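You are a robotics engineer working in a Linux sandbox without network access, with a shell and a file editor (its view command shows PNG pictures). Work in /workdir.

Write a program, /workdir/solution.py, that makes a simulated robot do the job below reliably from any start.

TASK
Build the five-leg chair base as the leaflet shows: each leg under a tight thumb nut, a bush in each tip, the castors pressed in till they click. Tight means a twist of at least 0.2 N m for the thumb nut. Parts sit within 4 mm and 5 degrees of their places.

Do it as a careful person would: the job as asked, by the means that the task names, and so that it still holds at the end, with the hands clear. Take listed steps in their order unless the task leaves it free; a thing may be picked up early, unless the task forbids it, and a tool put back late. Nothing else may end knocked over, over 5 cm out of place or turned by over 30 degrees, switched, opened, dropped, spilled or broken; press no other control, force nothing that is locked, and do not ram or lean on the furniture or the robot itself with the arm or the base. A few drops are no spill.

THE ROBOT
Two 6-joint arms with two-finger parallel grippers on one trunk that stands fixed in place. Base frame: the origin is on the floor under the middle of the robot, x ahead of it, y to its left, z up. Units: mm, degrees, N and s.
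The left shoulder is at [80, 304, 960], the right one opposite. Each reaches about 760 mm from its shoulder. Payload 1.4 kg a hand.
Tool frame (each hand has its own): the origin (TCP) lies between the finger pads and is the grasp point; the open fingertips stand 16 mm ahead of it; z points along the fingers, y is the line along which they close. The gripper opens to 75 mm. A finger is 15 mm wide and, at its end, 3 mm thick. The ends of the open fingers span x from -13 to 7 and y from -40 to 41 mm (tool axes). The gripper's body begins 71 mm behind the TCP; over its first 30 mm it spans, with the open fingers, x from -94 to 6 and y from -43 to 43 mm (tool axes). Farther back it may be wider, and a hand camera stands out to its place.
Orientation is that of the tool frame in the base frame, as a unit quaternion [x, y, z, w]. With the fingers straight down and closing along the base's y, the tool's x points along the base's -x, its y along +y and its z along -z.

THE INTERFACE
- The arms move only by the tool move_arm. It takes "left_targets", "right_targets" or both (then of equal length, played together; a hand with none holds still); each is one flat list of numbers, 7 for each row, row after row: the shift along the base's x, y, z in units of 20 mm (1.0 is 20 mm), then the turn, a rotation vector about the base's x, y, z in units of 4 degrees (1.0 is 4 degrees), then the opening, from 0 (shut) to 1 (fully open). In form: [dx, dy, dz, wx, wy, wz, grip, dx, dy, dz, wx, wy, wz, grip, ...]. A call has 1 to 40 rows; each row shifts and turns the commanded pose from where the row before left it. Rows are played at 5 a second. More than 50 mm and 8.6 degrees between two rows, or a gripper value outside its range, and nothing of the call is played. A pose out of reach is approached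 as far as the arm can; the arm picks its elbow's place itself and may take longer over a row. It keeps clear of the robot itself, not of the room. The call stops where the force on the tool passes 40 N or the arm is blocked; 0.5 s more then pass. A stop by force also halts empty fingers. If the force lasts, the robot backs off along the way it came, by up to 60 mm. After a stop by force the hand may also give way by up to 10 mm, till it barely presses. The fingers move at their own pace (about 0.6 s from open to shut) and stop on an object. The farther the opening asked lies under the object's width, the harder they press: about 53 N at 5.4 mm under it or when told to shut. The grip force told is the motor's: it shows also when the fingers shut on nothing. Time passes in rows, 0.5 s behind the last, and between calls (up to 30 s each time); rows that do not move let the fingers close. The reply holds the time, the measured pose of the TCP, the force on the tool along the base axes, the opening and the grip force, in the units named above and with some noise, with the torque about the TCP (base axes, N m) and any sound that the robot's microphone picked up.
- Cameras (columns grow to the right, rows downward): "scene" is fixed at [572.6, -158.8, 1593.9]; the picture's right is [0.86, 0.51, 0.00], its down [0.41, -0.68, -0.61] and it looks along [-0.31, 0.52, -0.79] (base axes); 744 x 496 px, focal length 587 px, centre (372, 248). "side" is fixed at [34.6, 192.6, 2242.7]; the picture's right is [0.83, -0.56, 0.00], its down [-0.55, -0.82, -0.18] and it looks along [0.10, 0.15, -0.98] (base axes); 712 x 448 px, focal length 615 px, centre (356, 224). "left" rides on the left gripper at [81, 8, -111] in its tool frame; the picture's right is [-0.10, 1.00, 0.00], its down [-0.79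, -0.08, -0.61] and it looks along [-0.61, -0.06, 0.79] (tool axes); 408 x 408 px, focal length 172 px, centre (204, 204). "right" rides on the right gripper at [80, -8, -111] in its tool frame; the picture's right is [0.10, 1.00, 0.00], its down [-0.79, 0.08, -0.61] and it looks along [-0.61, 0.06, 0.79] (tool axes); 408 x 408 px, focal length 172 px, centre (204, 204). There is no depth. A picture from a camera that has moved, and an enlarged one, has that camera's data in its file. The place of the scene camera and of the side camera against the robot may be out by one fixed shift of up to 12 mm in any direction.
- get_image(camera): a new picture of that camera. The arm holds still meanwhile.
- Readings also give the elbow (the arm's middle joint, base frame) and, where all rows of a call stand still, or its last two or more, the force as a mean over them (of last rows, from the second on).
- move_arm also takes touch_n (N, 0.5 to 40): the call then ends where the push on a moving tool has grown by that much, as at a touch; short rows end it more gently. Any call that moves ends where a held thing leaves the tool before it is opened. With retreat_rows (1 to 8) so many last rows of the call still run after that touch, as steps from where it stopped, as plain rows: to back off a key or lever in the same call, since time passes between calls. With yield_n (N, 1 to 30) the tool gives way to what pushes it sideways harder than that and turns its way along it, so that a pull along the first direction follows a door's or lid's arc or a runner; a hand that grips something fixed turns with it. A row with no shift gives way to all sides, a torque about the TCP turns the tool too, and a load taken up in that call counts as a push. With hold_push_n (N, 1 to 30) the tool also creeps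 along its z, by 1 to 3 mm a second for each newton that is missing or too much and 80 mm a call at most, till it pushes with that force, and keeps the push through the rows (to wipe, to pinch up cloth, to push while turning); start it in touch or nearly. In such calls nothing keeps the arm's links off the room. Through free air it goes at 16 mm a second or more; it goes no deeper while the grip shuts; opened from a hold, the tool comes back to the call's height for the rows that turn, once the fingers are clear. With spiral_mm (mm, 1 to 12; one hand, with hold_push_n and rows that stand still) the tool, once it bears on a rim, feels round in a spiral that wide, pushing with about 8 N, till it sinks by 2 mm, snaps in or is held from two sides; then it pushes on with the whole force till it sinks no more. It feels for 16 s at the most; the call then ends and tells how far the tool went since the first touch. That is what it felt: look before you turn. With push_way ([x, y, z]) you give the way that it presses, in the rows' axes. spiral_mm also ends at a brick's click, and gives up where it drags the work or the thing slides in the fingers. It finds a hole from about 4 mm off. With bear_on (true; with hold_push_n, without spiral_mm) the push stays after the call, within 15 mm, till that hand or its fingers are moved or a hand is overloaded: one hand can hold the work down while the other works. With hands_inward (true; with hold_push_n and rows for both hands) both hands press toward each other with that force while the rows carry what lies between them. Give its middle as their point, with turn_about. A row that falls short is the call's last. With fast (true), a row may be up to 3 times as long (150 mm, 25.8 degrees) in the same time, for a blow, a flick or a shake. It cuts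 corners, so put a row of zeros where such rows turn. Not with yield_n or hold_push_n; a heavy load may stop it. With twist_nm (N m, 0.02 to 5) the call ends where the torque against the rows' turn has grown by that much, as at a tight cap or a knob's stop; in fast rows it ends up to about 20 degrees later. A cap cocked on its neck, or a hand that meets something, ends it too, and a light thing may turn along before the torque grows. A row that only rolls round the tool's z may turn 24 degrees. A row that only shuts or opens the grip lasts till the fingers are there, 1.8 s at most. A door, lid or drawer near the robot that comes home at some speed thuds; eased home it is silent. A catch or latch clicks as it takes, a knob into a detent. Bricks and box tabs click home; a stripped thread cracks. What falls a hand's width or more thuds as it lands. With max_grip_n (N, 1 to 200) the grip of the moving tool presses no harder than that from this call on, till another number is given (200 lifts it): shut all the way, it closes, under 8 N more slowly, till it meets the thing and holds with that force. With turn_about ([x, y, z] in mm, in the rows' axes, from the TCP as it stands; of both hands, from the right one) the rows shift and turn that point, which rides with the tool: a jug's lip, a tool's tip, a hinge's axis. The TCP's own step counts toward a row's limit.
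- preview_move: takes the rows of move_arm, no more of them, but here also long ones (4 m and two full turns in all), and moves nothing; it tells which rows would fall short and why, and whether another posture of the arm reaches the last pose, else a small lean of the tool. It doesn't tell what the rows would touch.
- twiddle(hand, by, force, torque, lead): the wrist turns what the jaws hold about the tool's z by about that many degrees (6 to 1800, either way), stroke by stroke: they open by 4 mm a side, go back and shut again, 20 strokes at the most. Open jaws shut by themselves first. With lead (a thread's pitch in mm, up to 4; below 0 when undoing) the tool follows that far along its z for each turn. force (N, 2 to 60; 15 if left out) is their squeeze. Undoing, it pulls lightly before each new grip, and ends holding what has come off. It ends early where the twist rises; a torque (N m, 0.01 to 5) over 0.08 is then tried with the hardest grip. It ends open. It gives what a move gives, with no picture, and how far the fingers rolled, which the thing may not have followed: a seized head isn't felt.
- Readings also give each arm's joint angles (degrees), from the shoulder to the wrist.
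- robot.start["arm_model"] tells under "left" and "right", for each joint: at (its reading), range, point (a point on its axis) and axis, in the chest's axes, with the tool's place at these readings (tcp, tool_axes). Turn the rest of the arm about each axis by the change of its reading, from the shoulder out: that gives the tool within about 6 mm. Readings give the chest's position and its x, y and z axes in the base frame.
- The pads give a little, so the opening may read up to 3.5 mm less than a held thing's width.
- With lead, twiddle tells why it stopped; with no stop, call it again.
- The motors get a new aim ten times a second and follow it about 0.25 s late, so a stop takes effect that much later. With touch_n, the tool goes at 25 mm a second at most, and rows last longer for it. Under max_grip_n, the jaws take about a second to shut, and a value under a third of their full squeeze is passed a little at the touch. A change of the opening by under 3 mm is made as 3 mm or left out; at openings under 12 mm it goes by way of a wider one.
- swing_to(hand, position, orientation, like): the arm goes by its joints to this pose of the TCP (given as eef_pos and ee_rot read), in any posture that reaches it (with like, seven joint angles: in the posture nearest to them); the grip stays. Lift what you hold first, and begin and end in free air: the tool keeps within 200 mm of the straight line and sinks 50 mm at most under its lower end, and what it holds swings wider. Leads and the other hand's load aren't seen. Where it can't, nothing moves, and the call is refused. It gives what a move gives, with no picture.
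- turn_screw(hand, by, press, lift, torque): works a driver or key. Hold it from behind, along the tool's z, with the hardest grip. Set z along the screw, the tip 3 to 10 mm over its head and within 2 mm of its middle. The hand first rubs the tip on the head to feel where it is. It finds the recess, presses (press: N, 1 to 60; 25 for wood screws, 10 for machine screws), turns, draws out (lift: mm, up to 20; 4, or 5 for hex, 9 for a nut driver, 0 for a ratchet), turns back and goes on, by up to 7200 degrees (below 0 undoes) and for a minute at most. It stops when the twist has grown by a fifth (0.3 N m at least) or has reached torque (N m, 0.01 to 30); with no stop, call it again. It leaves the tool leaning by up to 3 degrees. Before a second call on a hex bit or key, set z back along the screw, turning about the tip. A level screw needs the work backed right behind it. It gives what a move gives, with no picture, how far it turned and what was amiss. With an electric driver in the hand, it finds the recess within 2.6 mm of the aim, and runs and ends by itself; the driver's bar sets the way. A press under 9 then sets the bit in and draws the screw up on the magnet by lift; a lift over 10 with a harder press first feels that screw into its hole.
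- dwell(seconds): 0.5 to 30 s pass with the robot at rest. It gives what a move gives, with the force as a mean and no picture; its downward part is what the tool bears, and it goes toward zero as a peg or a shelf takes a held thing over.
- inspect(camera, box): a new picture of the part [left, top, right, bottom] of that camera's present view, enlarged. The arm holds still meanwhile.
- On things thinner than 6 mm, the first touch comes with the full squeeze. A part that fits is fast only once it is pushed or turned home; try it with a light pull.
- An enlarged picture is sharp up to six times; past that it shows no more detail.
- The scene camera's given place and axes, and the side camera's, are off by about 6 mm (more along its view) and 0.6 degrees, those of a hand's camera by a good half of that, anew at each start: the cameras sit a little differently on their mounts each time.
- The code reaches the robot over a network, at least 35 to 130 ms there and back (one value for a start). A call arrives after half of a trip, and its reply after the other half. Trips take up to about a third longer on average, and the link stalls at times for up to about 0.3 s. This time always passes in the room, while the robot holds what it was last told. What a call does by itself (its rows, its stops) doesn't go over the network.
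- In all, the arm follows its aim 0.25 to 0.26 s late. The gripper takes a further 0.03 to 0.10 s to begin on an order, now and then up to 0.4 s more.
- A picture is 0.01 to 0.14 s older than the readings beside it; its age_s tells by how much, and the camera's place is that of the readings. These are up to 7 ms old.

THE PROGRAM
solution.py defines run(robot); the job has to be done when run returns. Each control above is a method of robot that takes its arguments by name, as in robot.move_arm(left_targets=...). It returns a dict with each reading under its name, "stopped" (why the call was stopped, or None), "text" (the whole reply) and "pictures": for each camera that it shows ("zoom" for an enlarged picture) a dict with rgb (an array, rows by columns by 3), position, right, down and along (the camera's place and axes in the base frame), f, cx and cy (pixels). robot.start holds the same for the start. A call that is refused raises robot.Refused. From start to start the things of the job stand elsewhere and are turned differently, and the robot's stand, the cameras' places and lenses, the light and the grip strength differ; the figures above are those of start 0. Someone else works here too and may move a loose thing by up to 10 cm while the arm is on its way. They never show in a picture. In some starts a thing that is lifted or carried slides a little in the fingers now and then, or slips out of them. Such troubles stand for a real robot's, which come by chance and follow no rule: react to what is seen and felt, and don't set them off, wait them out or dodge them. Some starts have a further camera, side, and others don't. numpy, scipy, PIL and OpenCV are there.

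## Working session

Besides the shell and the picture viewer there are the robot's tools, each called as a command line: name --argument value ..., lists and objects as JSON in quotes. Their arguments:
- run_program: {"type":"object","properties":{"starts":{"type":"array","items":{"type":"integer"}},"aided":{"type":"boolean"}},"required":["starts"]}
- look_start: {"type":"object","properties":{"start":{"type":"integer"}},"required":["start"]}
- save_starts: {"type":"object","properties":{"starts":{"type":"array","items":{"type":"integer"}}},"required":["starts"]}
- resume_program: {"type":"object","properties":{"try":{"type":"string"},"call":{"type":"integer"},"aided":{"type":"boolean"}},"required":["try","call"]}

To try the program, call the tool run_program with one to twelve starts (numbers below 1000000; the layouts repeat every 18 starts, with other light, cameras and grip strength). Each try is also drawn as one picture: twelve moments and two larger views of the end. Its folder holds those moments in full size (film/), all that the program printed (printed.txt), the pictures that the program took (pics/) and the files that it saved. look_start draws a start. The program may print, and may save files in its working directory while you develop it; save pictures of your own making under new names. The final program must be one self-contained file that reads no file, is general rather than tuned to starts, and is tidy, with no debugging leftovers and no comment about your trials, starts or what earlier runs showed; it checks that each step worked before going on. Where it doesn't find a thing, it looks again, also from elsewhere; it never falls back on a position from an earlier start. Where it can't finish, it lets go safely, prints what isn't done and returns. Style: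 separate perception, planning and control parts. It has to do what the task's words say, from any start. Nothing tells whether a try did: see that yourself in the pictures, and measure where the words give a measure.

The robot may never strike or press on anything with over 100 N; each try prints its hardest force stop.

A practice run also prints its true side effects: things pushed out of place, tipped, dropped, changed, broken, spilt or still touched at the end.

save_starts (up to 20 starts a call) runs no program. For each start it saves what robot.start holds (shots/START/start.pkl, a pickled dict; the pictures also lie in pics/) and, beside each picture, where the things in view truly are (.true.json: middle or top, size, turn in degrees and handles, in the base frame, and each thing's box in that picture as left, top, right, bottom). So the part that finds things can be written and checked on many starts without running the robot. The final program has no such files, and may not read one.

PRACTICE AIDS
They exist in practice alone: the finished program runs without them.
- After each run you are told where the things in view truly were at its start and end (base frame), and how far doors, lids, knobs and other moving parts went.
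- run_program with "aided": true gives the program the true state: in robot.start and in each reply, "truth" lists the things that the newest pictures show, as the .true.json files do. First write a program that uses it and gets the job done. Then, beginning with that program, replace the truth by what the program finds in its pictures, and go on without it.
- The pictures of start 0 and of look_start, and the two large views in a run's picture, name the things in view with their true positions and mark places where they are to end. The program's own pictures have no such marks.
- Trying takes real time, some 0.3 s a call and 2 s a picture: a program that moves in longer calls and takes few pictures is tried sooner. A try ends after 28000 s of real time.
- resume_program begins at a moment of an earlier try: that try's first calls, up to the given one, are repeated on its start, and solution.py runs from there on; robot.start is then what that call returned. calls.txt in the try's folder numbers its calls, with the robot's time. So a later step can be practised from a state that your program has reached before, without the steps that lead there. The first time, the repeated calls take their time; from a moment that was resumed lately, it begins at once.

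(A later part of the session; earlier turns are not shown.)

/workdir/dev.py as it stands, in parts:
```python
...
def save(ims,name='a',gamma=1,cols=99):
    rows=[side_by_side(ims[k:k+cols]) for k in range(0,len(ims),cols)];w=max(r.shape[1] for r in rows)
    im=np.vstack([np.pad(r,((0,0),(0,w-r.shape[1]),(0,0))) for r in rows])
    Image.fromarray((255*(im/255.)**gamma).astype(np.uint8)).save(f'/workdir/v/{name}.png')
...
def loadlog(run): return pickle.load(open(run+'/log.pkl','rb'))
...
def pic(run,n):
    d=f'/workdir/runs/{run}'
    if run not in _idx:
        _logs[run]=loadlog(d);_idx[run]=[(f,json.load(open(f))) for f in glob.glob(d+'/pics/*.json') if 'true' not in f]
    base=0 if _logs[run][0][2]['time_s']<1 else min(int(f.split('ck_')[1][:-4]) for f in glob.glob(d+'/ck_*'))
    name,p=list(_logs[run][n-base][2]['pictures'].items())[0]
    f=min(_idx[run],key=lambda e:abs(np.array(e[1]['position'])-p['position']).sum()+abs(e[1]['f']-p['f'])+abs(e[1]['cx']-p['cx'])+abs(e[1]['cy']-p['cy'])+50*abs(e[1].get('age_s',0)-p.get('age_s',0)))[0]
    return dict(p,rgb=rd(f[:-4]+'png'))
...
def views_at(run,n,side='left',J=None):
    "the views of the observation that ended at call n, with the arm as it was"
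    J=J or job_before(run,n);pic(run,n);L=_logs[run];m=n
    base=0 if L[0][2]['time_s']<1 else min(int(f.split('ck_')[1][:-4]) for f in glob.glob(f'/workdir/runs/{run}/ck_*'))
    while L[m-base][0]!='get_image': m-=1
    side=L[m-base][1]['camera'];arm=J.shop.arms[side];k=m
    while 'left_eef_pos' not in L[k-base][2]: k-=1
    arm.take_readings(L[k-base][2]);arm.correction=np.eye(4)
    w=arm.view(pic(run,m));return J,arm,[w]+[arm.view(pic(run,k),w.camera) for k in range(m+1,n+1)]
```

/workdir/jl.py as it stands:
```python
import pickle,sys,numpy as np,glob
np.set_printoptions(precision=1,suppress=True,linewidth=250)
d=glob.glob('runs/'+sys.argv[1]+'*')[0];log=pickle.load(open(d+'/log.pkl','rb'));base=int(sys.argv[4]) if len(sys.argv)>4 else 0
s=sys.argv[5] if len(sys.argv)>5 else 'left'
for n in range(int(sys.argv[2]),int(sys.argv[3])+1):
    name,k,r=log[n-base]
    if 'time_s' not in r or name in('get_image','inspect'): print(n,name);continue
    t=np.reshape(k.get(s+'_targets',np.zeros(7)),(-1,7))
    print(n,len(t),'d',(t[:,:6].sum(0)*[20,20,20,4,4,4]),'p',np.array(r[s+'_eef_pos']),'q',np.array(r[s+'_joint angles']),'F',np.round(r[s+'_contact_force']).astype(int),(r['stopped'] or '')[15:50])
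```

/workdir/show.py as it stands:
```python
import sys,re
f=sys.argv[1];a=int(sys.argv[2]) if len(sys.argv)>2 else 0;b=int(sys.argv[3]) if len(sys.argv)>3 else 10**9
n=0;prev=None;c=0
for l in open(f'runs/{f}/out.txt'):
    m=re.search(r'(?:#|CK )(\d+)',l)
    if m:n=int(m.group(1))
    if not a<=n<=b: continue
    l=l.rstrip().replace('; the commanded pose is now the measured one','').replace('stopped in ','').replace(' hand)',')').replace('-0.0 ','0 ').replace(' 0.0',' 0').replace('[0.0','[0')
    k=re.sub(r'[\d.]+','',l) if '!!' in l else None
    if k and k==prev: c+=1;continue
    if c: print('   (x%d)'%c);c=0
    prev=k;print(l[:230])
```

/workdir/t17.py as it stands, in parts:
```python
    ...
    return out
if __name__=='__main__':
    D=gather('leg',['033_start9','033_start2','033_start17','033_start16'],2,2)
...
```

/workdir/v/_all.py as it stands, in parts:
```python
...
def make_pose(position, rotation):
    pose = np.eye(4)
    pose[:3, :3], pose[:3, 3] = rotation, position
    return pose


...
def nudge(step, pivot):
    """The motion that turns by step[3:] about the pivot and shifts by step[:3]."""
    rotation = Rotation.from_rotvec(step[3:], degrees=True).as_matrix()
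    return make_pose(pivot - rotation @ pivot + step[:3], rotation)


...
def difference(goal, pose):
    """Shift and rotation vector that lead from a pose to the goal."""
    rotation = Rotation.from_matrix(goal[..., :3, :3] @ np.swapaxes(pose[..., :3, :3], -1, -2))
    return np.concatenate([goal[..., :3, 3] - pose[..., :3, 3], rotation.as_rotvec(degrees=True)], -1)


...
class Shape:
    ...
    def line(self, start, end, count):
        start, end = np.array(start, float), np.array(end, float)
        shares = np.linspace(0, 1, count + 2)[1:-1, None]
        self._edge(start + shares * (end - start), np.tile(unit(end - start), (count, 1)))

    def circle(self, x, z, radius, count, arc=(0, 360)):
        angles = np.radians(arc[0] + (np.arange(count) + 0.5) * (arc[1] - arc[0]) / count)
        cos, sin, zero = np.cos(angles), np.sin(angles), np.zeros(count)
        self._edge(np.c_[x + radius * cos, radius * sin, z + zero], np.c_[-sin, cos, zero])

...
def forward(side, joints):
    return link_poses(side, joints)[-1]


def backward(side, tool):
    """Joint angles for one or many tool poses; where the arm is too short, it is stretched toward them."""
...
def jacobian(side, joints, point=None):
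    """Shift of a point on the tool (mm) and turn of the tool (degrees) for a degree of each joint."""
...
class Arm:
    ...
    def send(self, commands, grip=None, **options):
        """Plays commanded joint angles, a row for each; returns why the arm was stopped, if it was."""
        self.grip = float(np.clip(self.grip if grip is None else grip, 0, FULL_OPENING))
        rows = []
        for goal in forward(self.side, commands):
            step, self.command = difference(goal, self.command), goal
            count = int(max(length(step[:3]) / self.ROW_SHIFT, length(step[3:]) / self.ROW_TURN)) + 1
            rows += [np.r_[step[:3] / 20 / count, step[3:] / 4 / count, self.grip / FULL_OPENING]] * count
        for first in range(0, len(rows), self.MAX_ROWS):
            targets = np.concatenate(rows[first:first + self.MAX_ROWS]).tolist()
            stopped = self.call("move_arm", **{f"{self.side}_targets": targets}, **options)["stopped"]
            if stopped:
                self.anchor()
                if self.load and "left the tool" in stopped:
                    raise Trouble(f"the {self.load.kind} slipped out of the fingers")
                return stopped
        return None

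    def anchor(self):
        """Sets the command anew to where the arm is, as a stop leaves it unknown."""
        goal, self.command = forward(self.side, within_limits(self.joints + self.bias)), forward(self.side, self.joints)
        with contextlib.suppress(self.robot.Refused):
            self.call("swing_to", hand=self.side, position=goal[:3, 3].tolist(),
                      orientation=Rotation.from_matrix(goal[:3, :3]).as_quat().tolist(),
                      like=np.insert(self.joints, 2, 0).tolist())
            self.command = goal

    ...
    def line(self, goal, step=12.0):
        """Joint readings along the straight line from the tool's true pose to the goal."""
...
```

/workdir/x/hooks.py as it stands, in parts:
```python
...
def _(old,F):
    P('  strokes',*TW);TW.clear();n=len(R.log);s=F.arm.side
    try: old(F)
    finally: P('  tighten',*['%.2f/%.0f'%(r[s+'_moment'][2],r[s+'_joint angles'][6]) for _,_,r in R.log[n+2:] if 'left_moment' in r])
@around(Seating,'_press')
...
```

```bash
cd /workdir; python show.py 034_start52 167 270 | cut -c1-150; python jl.py 034_start52 172 250 | grep -v "get_image\|inspect" | cut -c1-170
```

```text
  lower #167 [0.2 1.2 -0.2 -0.1 0.1 0.3]
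  grasp w24.4/24.8 [-1.1 0 0.5 0 0.1 0]
  held #172 0.98 [1.6 0 -1.5 0.2 0.1 0.1]
  dest 2 [541. 137. 769.] t0 l t10 J5-1 J6-17 el66
  held #176 0.99 [0 0 0.1 0.1 -0.1 -0.1]
  held #180 0.99 [0 0 0 0 0 -0.0]
  held #191 0.99 [0 0 0 0 0 -0.0]
  held #201 0.99 [0 0 0 0 0 -0.0]
  peck #204 h34.5 [-2.5 0.1 0.4 0.6 0.1] Fz3
  held #208 0.98 [0.2 0 -0.1 0 0.2 0]
  held #215 1.00 [0 0.1 0 -0.2 0 0]
  held #225 1.00 [0 0 0 0.1 0 -0.0]
  held #238 0.99 [0.1 0.1 0 -0.2 0 0.1]
  peck #247 h35.7 [-4.4 1.4 0.6 0.4 -0.4] Fz4
  held #251 1.00 [0.1 0 0 -0.1 0.1 0]
  held #263 0.99 [-0.1 0 0.1 0 0 0]
  peck #265 h34.6 [1.6 -2.3 -0.1 -0.8 0] Fz0
  held #269 0.97 [0.2 0.1 0 -0.1 0.3 0]
173 21 d [ 17.7 136.2  37.8  -1.8 -10.  112.2] p [506.8 169.4 845.9] q [ 18.1  52.    0.   59.2  61.9  90.3 -17.7] F [ 5 -1 -4] 
177 6 d [ -3.9 -16.1  -8.9  -1.8   0.   -1.6] p [501.3 152.4 837.3] q [ 19.9  51.9   0.   61.5  59.4  89.3 -17.3] F [14 -4 -1] 
181 3 d [ 1.1  3.6  3.1  0.7 -0.2 -0.1] p [501.5 152.7 837.5] q [ 19.8  51.9   0.   61.4  59.4  89.4 -17.3] F [ 8 -3 -3] 
182 3 d [ 0.6  0.2  2.2 -0.  -0.3  0. ] p [500.8 153.2 837.7] q [ 19.8  51.9   0.   61.3  59.7  89.4 -17.3] F [ 3 -1 -5] 
183 4 d [-0.3  0.4  1.9  0.  -0.   0. ] p [501.4 152.9 840.4] q [ 19.9  51.5   0.   61.4  59.6  89.5 -17.3] F [ 9 -2 -3] 
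184 3 d [ -3.2   1.1 -13.9   0.7   1.6  -0. ] p [504.5 151.1 839.7] q [ 19.9  51.6   0.   61.4  58.8  89.3 -17.3] F [ 3  1 -1] 
185 3 d [ 3.1 -1.8 -0.6 -0.5 -0.7 -0.1] p [502.6 151.6 839.8] q [ 19.9  51.7   0.   61.2  59.4  89.3 -17.3] F [-9  4 -3] 
186 3 d [-1.9  0.5  0.1  0.2  0.5  0. ] p [503.  152.4 840. ] q [ 19.8  51.7   0.   61.2  59.4  89.3 -17.3] F [-6  3 -4] 
187 3 d [ 0.4  0.8  0.2  0.  -0.   0.1] p [503.6 154.2 839.8] q [ 19.6  51.6   0.   61.2  59.4  89.4 -17.3] F [-4  2 -3] 
188 3 d [ 0.6  1.8 -0.2  0.1 -0.   0.2] p [507.9 156.4 843.9] q [ 19.2  51.8   0.   60.1  59.8  89.4 -17.3] F [-10   5  -3] 
192 3 d [ 4.2  2.2  4.1 -0.2 -0.5  0.4] p [507.1 151.8 844.7] q [ 19.7  51.8   0.   59.9  59.9  89.4 -17.3] F [-8  1 -3] 
193 3 d [-0.9 -4.6  0.8 -0.1 -0.1 -0.6] p [506.7 151.5 845. ] q [ 19.9  51.7   0.   59.9  60.   89.9 -17.3] F [-8  2 -4] 
194 3 d [-0.4 -0.3  0.3  0.5 -0.1 -0.1] p [507.5 151.5 844.9] q [ 19.8  51.7   0.   59.9  59.8  89.5 -17.3] F [-4  3 -3] 
195 3 d [ 0.8 -0.  -0.1 -0.4 -0.1  0.1] p [509.  153.1 845. ] q [ 19.5  51.7   0.   59.9  59.6  89.3 -17.3] F [-4  2 -3] 
196 3 d [ 1.5  1.6  0.1 -0.3 -0.1  0.3] p [506.5 153.8 844.9] q [ 19.6  51.7   0.   59.9  60.2  89.6 -17.3] F [-2  1 -2] 
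197 3 d [-2.5  0.7 -0.1  0.5  0.5 -0.1] p [509.  153.5 844.9] q [ 19.5  51.7   0.   60.   59.5  89.7 -17.3] F [ 0  0 -2] 
198 3 d [ 2.5 -0.3  0.  -0.1 -0.6  0.1] p [507.2 155.2 845. ] q [ 19.5  51.7   0.   59.9  60.1  90.1 -17.3] F [-2  2 -3] 
202 4 d [-2.1  2.2  1.7 -0.9 -0.1 -0.5] p [505.4 155.8 841.9] q [ 19.4  51.6   0.   61.   59.4  89.6 -17.4] F [10 -5 -1] 
203 5 d [ -8.7   2.7 -30.8   2.2   4.    0.5] p [502.7 155.6 834.6] q [ 19.6  52.4   0.   61.1  59.5  89.7 -17.3] F [-8  3  3] 
204 3 d [ 5.3 -6.7 16.6 -2.3 -3.1 -0.4] p [502.6 155.  835.2] q [ 19.6  52.    0.   61.6  59.   89.5 -17.3] F [12 -3  3] 
205 3 d [ 1.9  2.3 15.9  0.7 -0.9  0.3] p [502.9 155.3 835.7] q [ 19.6  52.    0.   61.6  59.   89.7 -17.3] F [ 7 -3 -2] 
209 3 d [ 0.3  0.3  0.8  0.1 -0.2  0. ] p [502.8 155.3 836. ] q [ 19.6  51.9   0.   61.6  59.   89.7 -17.3] F [ 5 -1 -4] 
210 4 d [ 0.5 -0.2  3.2 -0.1 -0.4 -0. ] p [503.1 155.2 839.2] q [ 19.6  51.5   0.   61.6  59.1  89.7 -17.3] F [ 7 -2 -4] 
211 3 d [ -3.6   1.3 -13.7   0.6   1.8  -0. ] p [502.5 156.2 837.9] q [ 19.5  51.6   0.   61.7  59.2  89.5 -17.3] F [-5  2 -3] 
212 3 d [-0.6  1.  -1.3 -0.1  0.3  0.1] p [504.2 155.9 837.9] q [ 19.4  51.6   0.   61.9  58.6  89.4 -17.4] F [ 6 -2 -1] 
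216 3 d [ 1.7 -0.3  0.  -0.3 -0.4 -0. ] p [503.1 156.8 837.6] q [ 19.4  51.5   0.   62.   58.8  89.6 -17.4] F [ 9 -3  0] 
217 3 d [-1.1  0.9 -0.3  0.3  0.2  0. ] p [504.6 157.2 834.9] q [ 19.3  51.5   0.   62.7  57.7  89.7 -17.4] F [ 9 -3 -1] 
218 3 d [ 1.6  0.4 -2.7 -0.  -0.5  0.1] p [504.5 156.9 834.6] q [ 19.3  51.6   0.   62.6  57.8  89.7 -17.4] F [-2  1 -3] 
219 3 d [-0.1 -0.3 -0.3 -0.   0.1 -0. ] p [504.7 156.5 834.8] q [ 19.4  51.6   0.   62.6  57.8  89.7 -17.4] F [ 0  0 -3] 
220 3 d [ 0.2 -0.4  0.2 -0.  -0.1 -0. ] p [504.7 156.6 834.8] q [ 19.4  51.6   0.   62.5  57.9  89.7 -17.4] F [-4  2 -3] 
221 3 d [-0.   0.1  0.   0.   0.   0. ] p [504.6 156.6 834.9] q [ 19.4  51.6   0.   62.5  57.9  89.7 -17.4] F [-6  2 -3] 
222 3 d [-0.1 -0.   0.1  0.   0.  -0. ] p [504.5 156.4 835. ] q [ 19.4  51.6   0.   62.5  58.   89.7 -17.4] F [-6  3 -3] 
226 3 d [ 3.3 -1.4 14.8 -0.6 -1.7 -0. ] p [503.8 156.1 835.7] q [ 19.5  51.5   0.   62.5  58.   89.7 -17.4] F [-2  1 -4] 
227 4 d [-0.2 -0.5  3.3 -0.1 -0.3 -0. ] p [503.7 155.4 836.1] q [ 19.6  51.5   0.   62.5  58.1  89.7 -17.4] F [ 4 -1 -4] 
228 5 d [ 0.4 -0.9  3.  -0.1 -0.3 -0.1] p [503.8 155.1 839.9] q [ 19.6  51.    0.   62.5  58.3  89.7 -17.4] F [ 4 -2 -4] 
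229 3 d [ -4.4   1.3 -16.    0.8   2.1  -0. ] p [504.3 157.  839.7] q [ 19.6  51.    0.   62.4  58.3  90.3 -17.4] F [-2  0 -2] 
230 3 d [ 0.5  1.9 -0.2  0.6 -0.1  0.1] p [505.6 157.2 839.5] q [ 19.3  51.    0.   62.5  58.1  89.6 -17.7] F [ 2  0 -1] 
231 3 d [ 1.3  0.2 -0.2 -0.7 -0.  -0.1] p [501.9 157.4 839.4] q [ 19.3  51.1   0.   62.3  59.   89.3 -17.7] F [-7  3 -3] 
232 3 d [-3.7  0.2 -0.2  0.   1.  -0.1] p [504.4 156.  839.4] q [ 19.2  51.    0.   62.4  58.2  89.  -17.7] F [0 0 0] 
233 3 d [ 2.5 -1.4  0.  -0.6 -0.6  0. ] p [505.4 156.1 839.5] q [ 19.3  51.    0.   62.4  58.1  89.2 -17.7] F [ 0  2 -1] 
234 3 d [ 1.   0.1  0.1  0.2 -0.3 -0. ] p [501.3 157.8 839.6] q [ 19.3  51.    0.   62.4  59.1  89.3 -17.7] F [-1  0 -2] 
235 3 d [-4.1  1.7  0.   0.4  0.9  0. ] p [504.8 155.8 839.5] q [ 19.3  51.    0.   62.5  58.1  89.3 -17.7] F [ 6 -1  1] 
239 3 d [ 3.5 -2.  -0.1 -0.3 -0.9 -0.1] p [506.1 154.9 839.5] q [ 19.5  51.    0.   62.5  57.7  89.6 -17.7] F [ 0  1 -2] 
240 3 d [ 1.3 -0.9  0.   0.2 -0.4 -0.1] p [505.4 154.6 839.2] q [ 19.4  51.    0.   62.5  57.8  89.  -17.7] F [ 6 -1  0] 
241 3 d [-0.7 -0.3 -0.3 -0.5  0.3  0. ] p [505.7 155.8 839.4] q [ 19.4  51.    0.   62.5  57.9  89.6 -17.7] F [ 0  1 -1] 
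242 3 d [ 0.3  1.2  0.2  0.5 -0.2  0.1] p [506.8 156.2 839.3] q [ 19.2  51.    0.   62.6  57.6  89.2 -17.7] F [ 7 -1 -1] 
243 3 d [ 1.1  0.4 -0.1 -0.4 -0.1  0.1] p [505.3 156.  839.2] q [ 19.2  51.    0.   62.5  57.9  89.1 -17.7] F [ 0  1 -1] 
244 3 d [-1.5 -0.2 -0.1  0.   0.4 -0. ] p [506.2 155.7 838.9] q [ 19.3  51.    0.   62.5  57.8  89.2 -17.7] F [-3  1 -3] 
245 3 d [ 0.9 -0.3 -0.3  0.1 -0.2 -0.1] p [504.4 156.7 839.2] q [ 19.3  51.    0.   62.5  58.2  89.3 -17.7] F [ 2 -2 -1] 
246 4 d [ -7.8   3.2 -22.5   1.2   3.1   0. ] p [502.  157.  834.9] q [ 19.3  51.5   0.   62.8  58.2  89.3 -17.7] F [-3  1  3] 
247 3 d [ 3.  -3.9  6.7 -2.  -1.7  0.2] p [502.1 156.8 835.2] q [ 19.3  51.3   0.   62.9  58.1  89.2 -17.7] F [ 9 -3  4] 
248 3 d [ 3.8  0.8 24.6  0.6 -2.  -0.2] p [502.4 156.8 835.6] q [ 19.3  51.3   0.   62.9  58.1  89.3 -17.7] F [ 6 -2 -4] 
```

```bash
cd /workdir; cat > t23.py <<'EOF'
from dev import *
import matplotlib; matplotlib.use('Agg')
EOF
python t23.py 2>&1 | tail -1; cat > t23.py <<'EOF'
from dev import *
def fine(r,side):
    j=np.delete(np.array(r[side+'_joint angles']),2);pose=make_pose(r[side+'_eef_pos'],Rotation.from_quat(r[side+'_ee_rot']).as_matrix())
    w=np.array([1,1,1,.5,.5,.5]);s=jacobian(side,j)*w[:,None];m=difference(pose,forward(side,j))*w
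    return j+np.linalg.solve(s.T@s+np.eye(6),s.T@m)
def history(run,side='left'):
    "per move call: n, commands (joints per row), joints before, after"
    L=loadlog('runs/'+run);q=fine(L[0][2],side);cmd=forward(side,q);out=[]
    for n,(name,k,r) in enumerate(L):
        if name=='swing_to' and k['hand']==side and 'refused' not in r: cmd=make_pose(k['position'],Rotation.from_quat(k['orientation']).as_matrix())
        if name=='move_arm' and side+'_targets' in k:
            C=[backward(side,cmd)]
            for t in np.reshape(k[side+'_targets'],(-1,7)):
                cmd=nudge(t[:6]*[20,20,20,4,4,4],cmd[:3,3])@cmd;C.append(backward(side,cmd))
            q2=fine(r,side);out.append((n,np.array(C),q,q2,r))
            if r['stopped']: cmd=forward(side,q2)
        if side+'_joint angles' in r: q=fine(r,side)
    return out
if __name__=='__main__':
  ims=[]
  for run in sys.argv[1:]:
    H=history(run);row=[]
    K=[(n,C[2]-C[1],C[1]-q,q2-q) for n,C,q,q2,r in H if len(C)==4 and abs(C[1]-C[3]).max()<1e-3 and abs(C[2]-C[1]).max()>.05]
    for j in (0,2,3,4,5):
        im=np.full((260,300,3),255,np.uint8);cv2.line(im,(0,130),(300,130),(200,200,200));cv2.line(im,(150,0),(150,260),(200,200,200))
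        for k in(-2,-1,1,2): cv2.line(im,(150+50*k,0),(150+50*k,260),(230,230,230));cv2.line(im,(0,130+100*k),(300,130+100*k),(230,230,230))
        for n,p,e,m in K: cv2.circle(im,(int(150+50*p[j]),int(130-100*m[j])),2,(int(255*n/H[-1][0]),0,255-int(255*n/H[-1][0])),-1)
        cv2.putText(im,run[-2:]+' J%d'%(j+1),(5,15),0,.5,(0,0,0));row.append(im)
    ims+=row
  save(ims,cols=5)
EOF
python t23.py 034_start36 034_start37 034_start42 034_start49 034_start52
```

```text
ModuleNotFoundError: No module named 'matplotlib'
```

View /workdir/v/a.png

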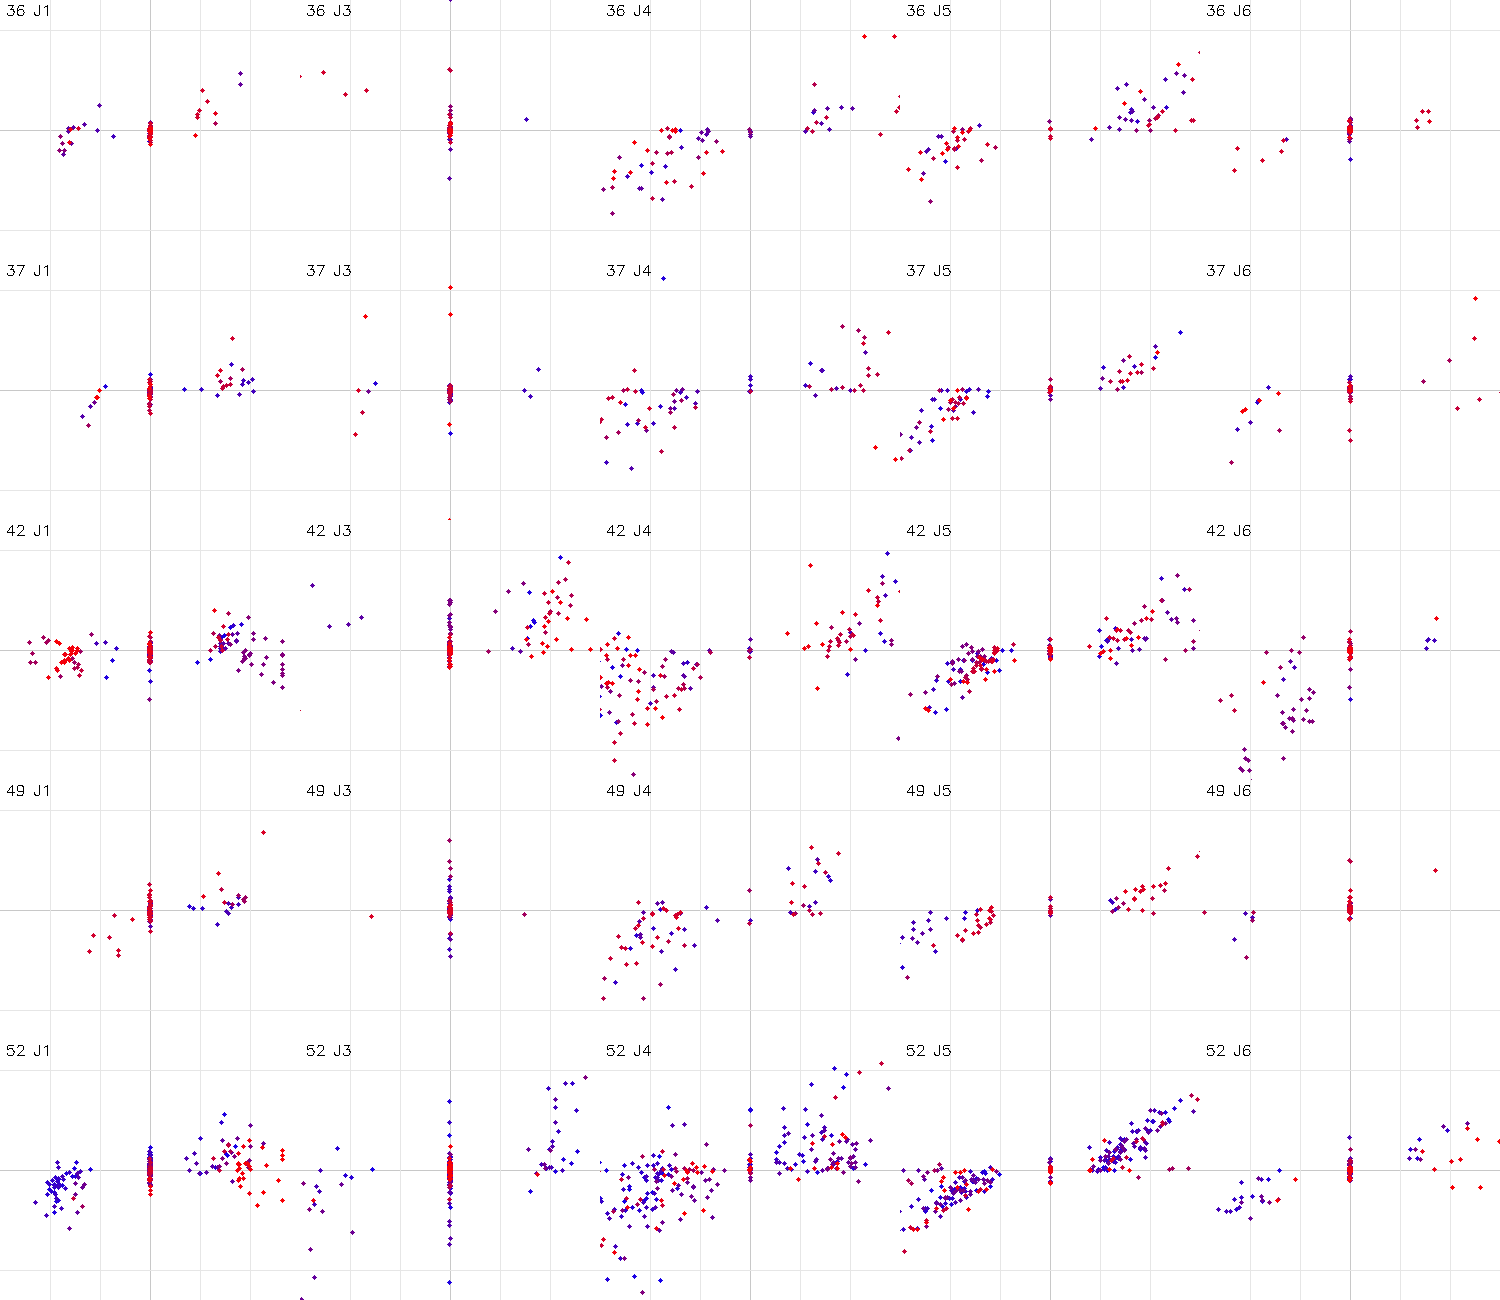

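```bash
cd /workdir && ls && wc -l m/* && cat x/o.py && ls runs | tail -30
```

```text
build.py
cmd.py
dev.py
devrun.py
e1.py
e2.py
ed.py
exp1.py
exp2.py
exp3.py
exp4.py
fit1.pkl
fit1.py
fit2.pkl
fit2.py
fit3.py
fit4.py
fit5.py
fit6.py
jl.py
kinfit.py
last.sh
m
m_033
mon.sh
mont.py
p1.py
p2.py
pics
rt.py
runs
shots
show.py
solution.py
src
start0
t1.py
t10.py
t11.py
t12.py
t13.py
t14.py
t15.py
t16.py
t17.py
t18.py
t19.py
t2.py
t20.py
t21.py
t22.py
t23.py
t3.py
t4.py
t5.py
t6.py
t7.py
t8.py
t9.py
tab.py
v
x
    19 m/00_head.py
   104 m/10_geometry.py
   402 m/20_models.py
    68 m/25_errors.py
   306 m/30_vision.py
    64 m/35_search.py
   286 m/40_parts.py
   136 m/45_scene.py
    81 m/50_space.py
   374 m/55_grasps.py
   253 m/60_control.py
   273 m/70_looking.py
   302 m/75_skills.py
   143 m/80_job.py
  2811 total
ONLY=(0,4);HARD=True;TMAX=2300;TRMAX=7
028_start26
029_start27
029_start28
029_start29
029_start30
029_start31
029_start32
029_start33
029_start34
029_start35
030_start2
030_start4
031_start2
031_start4
032_start2
032_start4
033_start0
033_start16
033_start17
033_start2
033_start4
033_start9
034_start36
034_start37
034_start39
034_start40
034_start42
034_start49
034_start51
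034_start52
```

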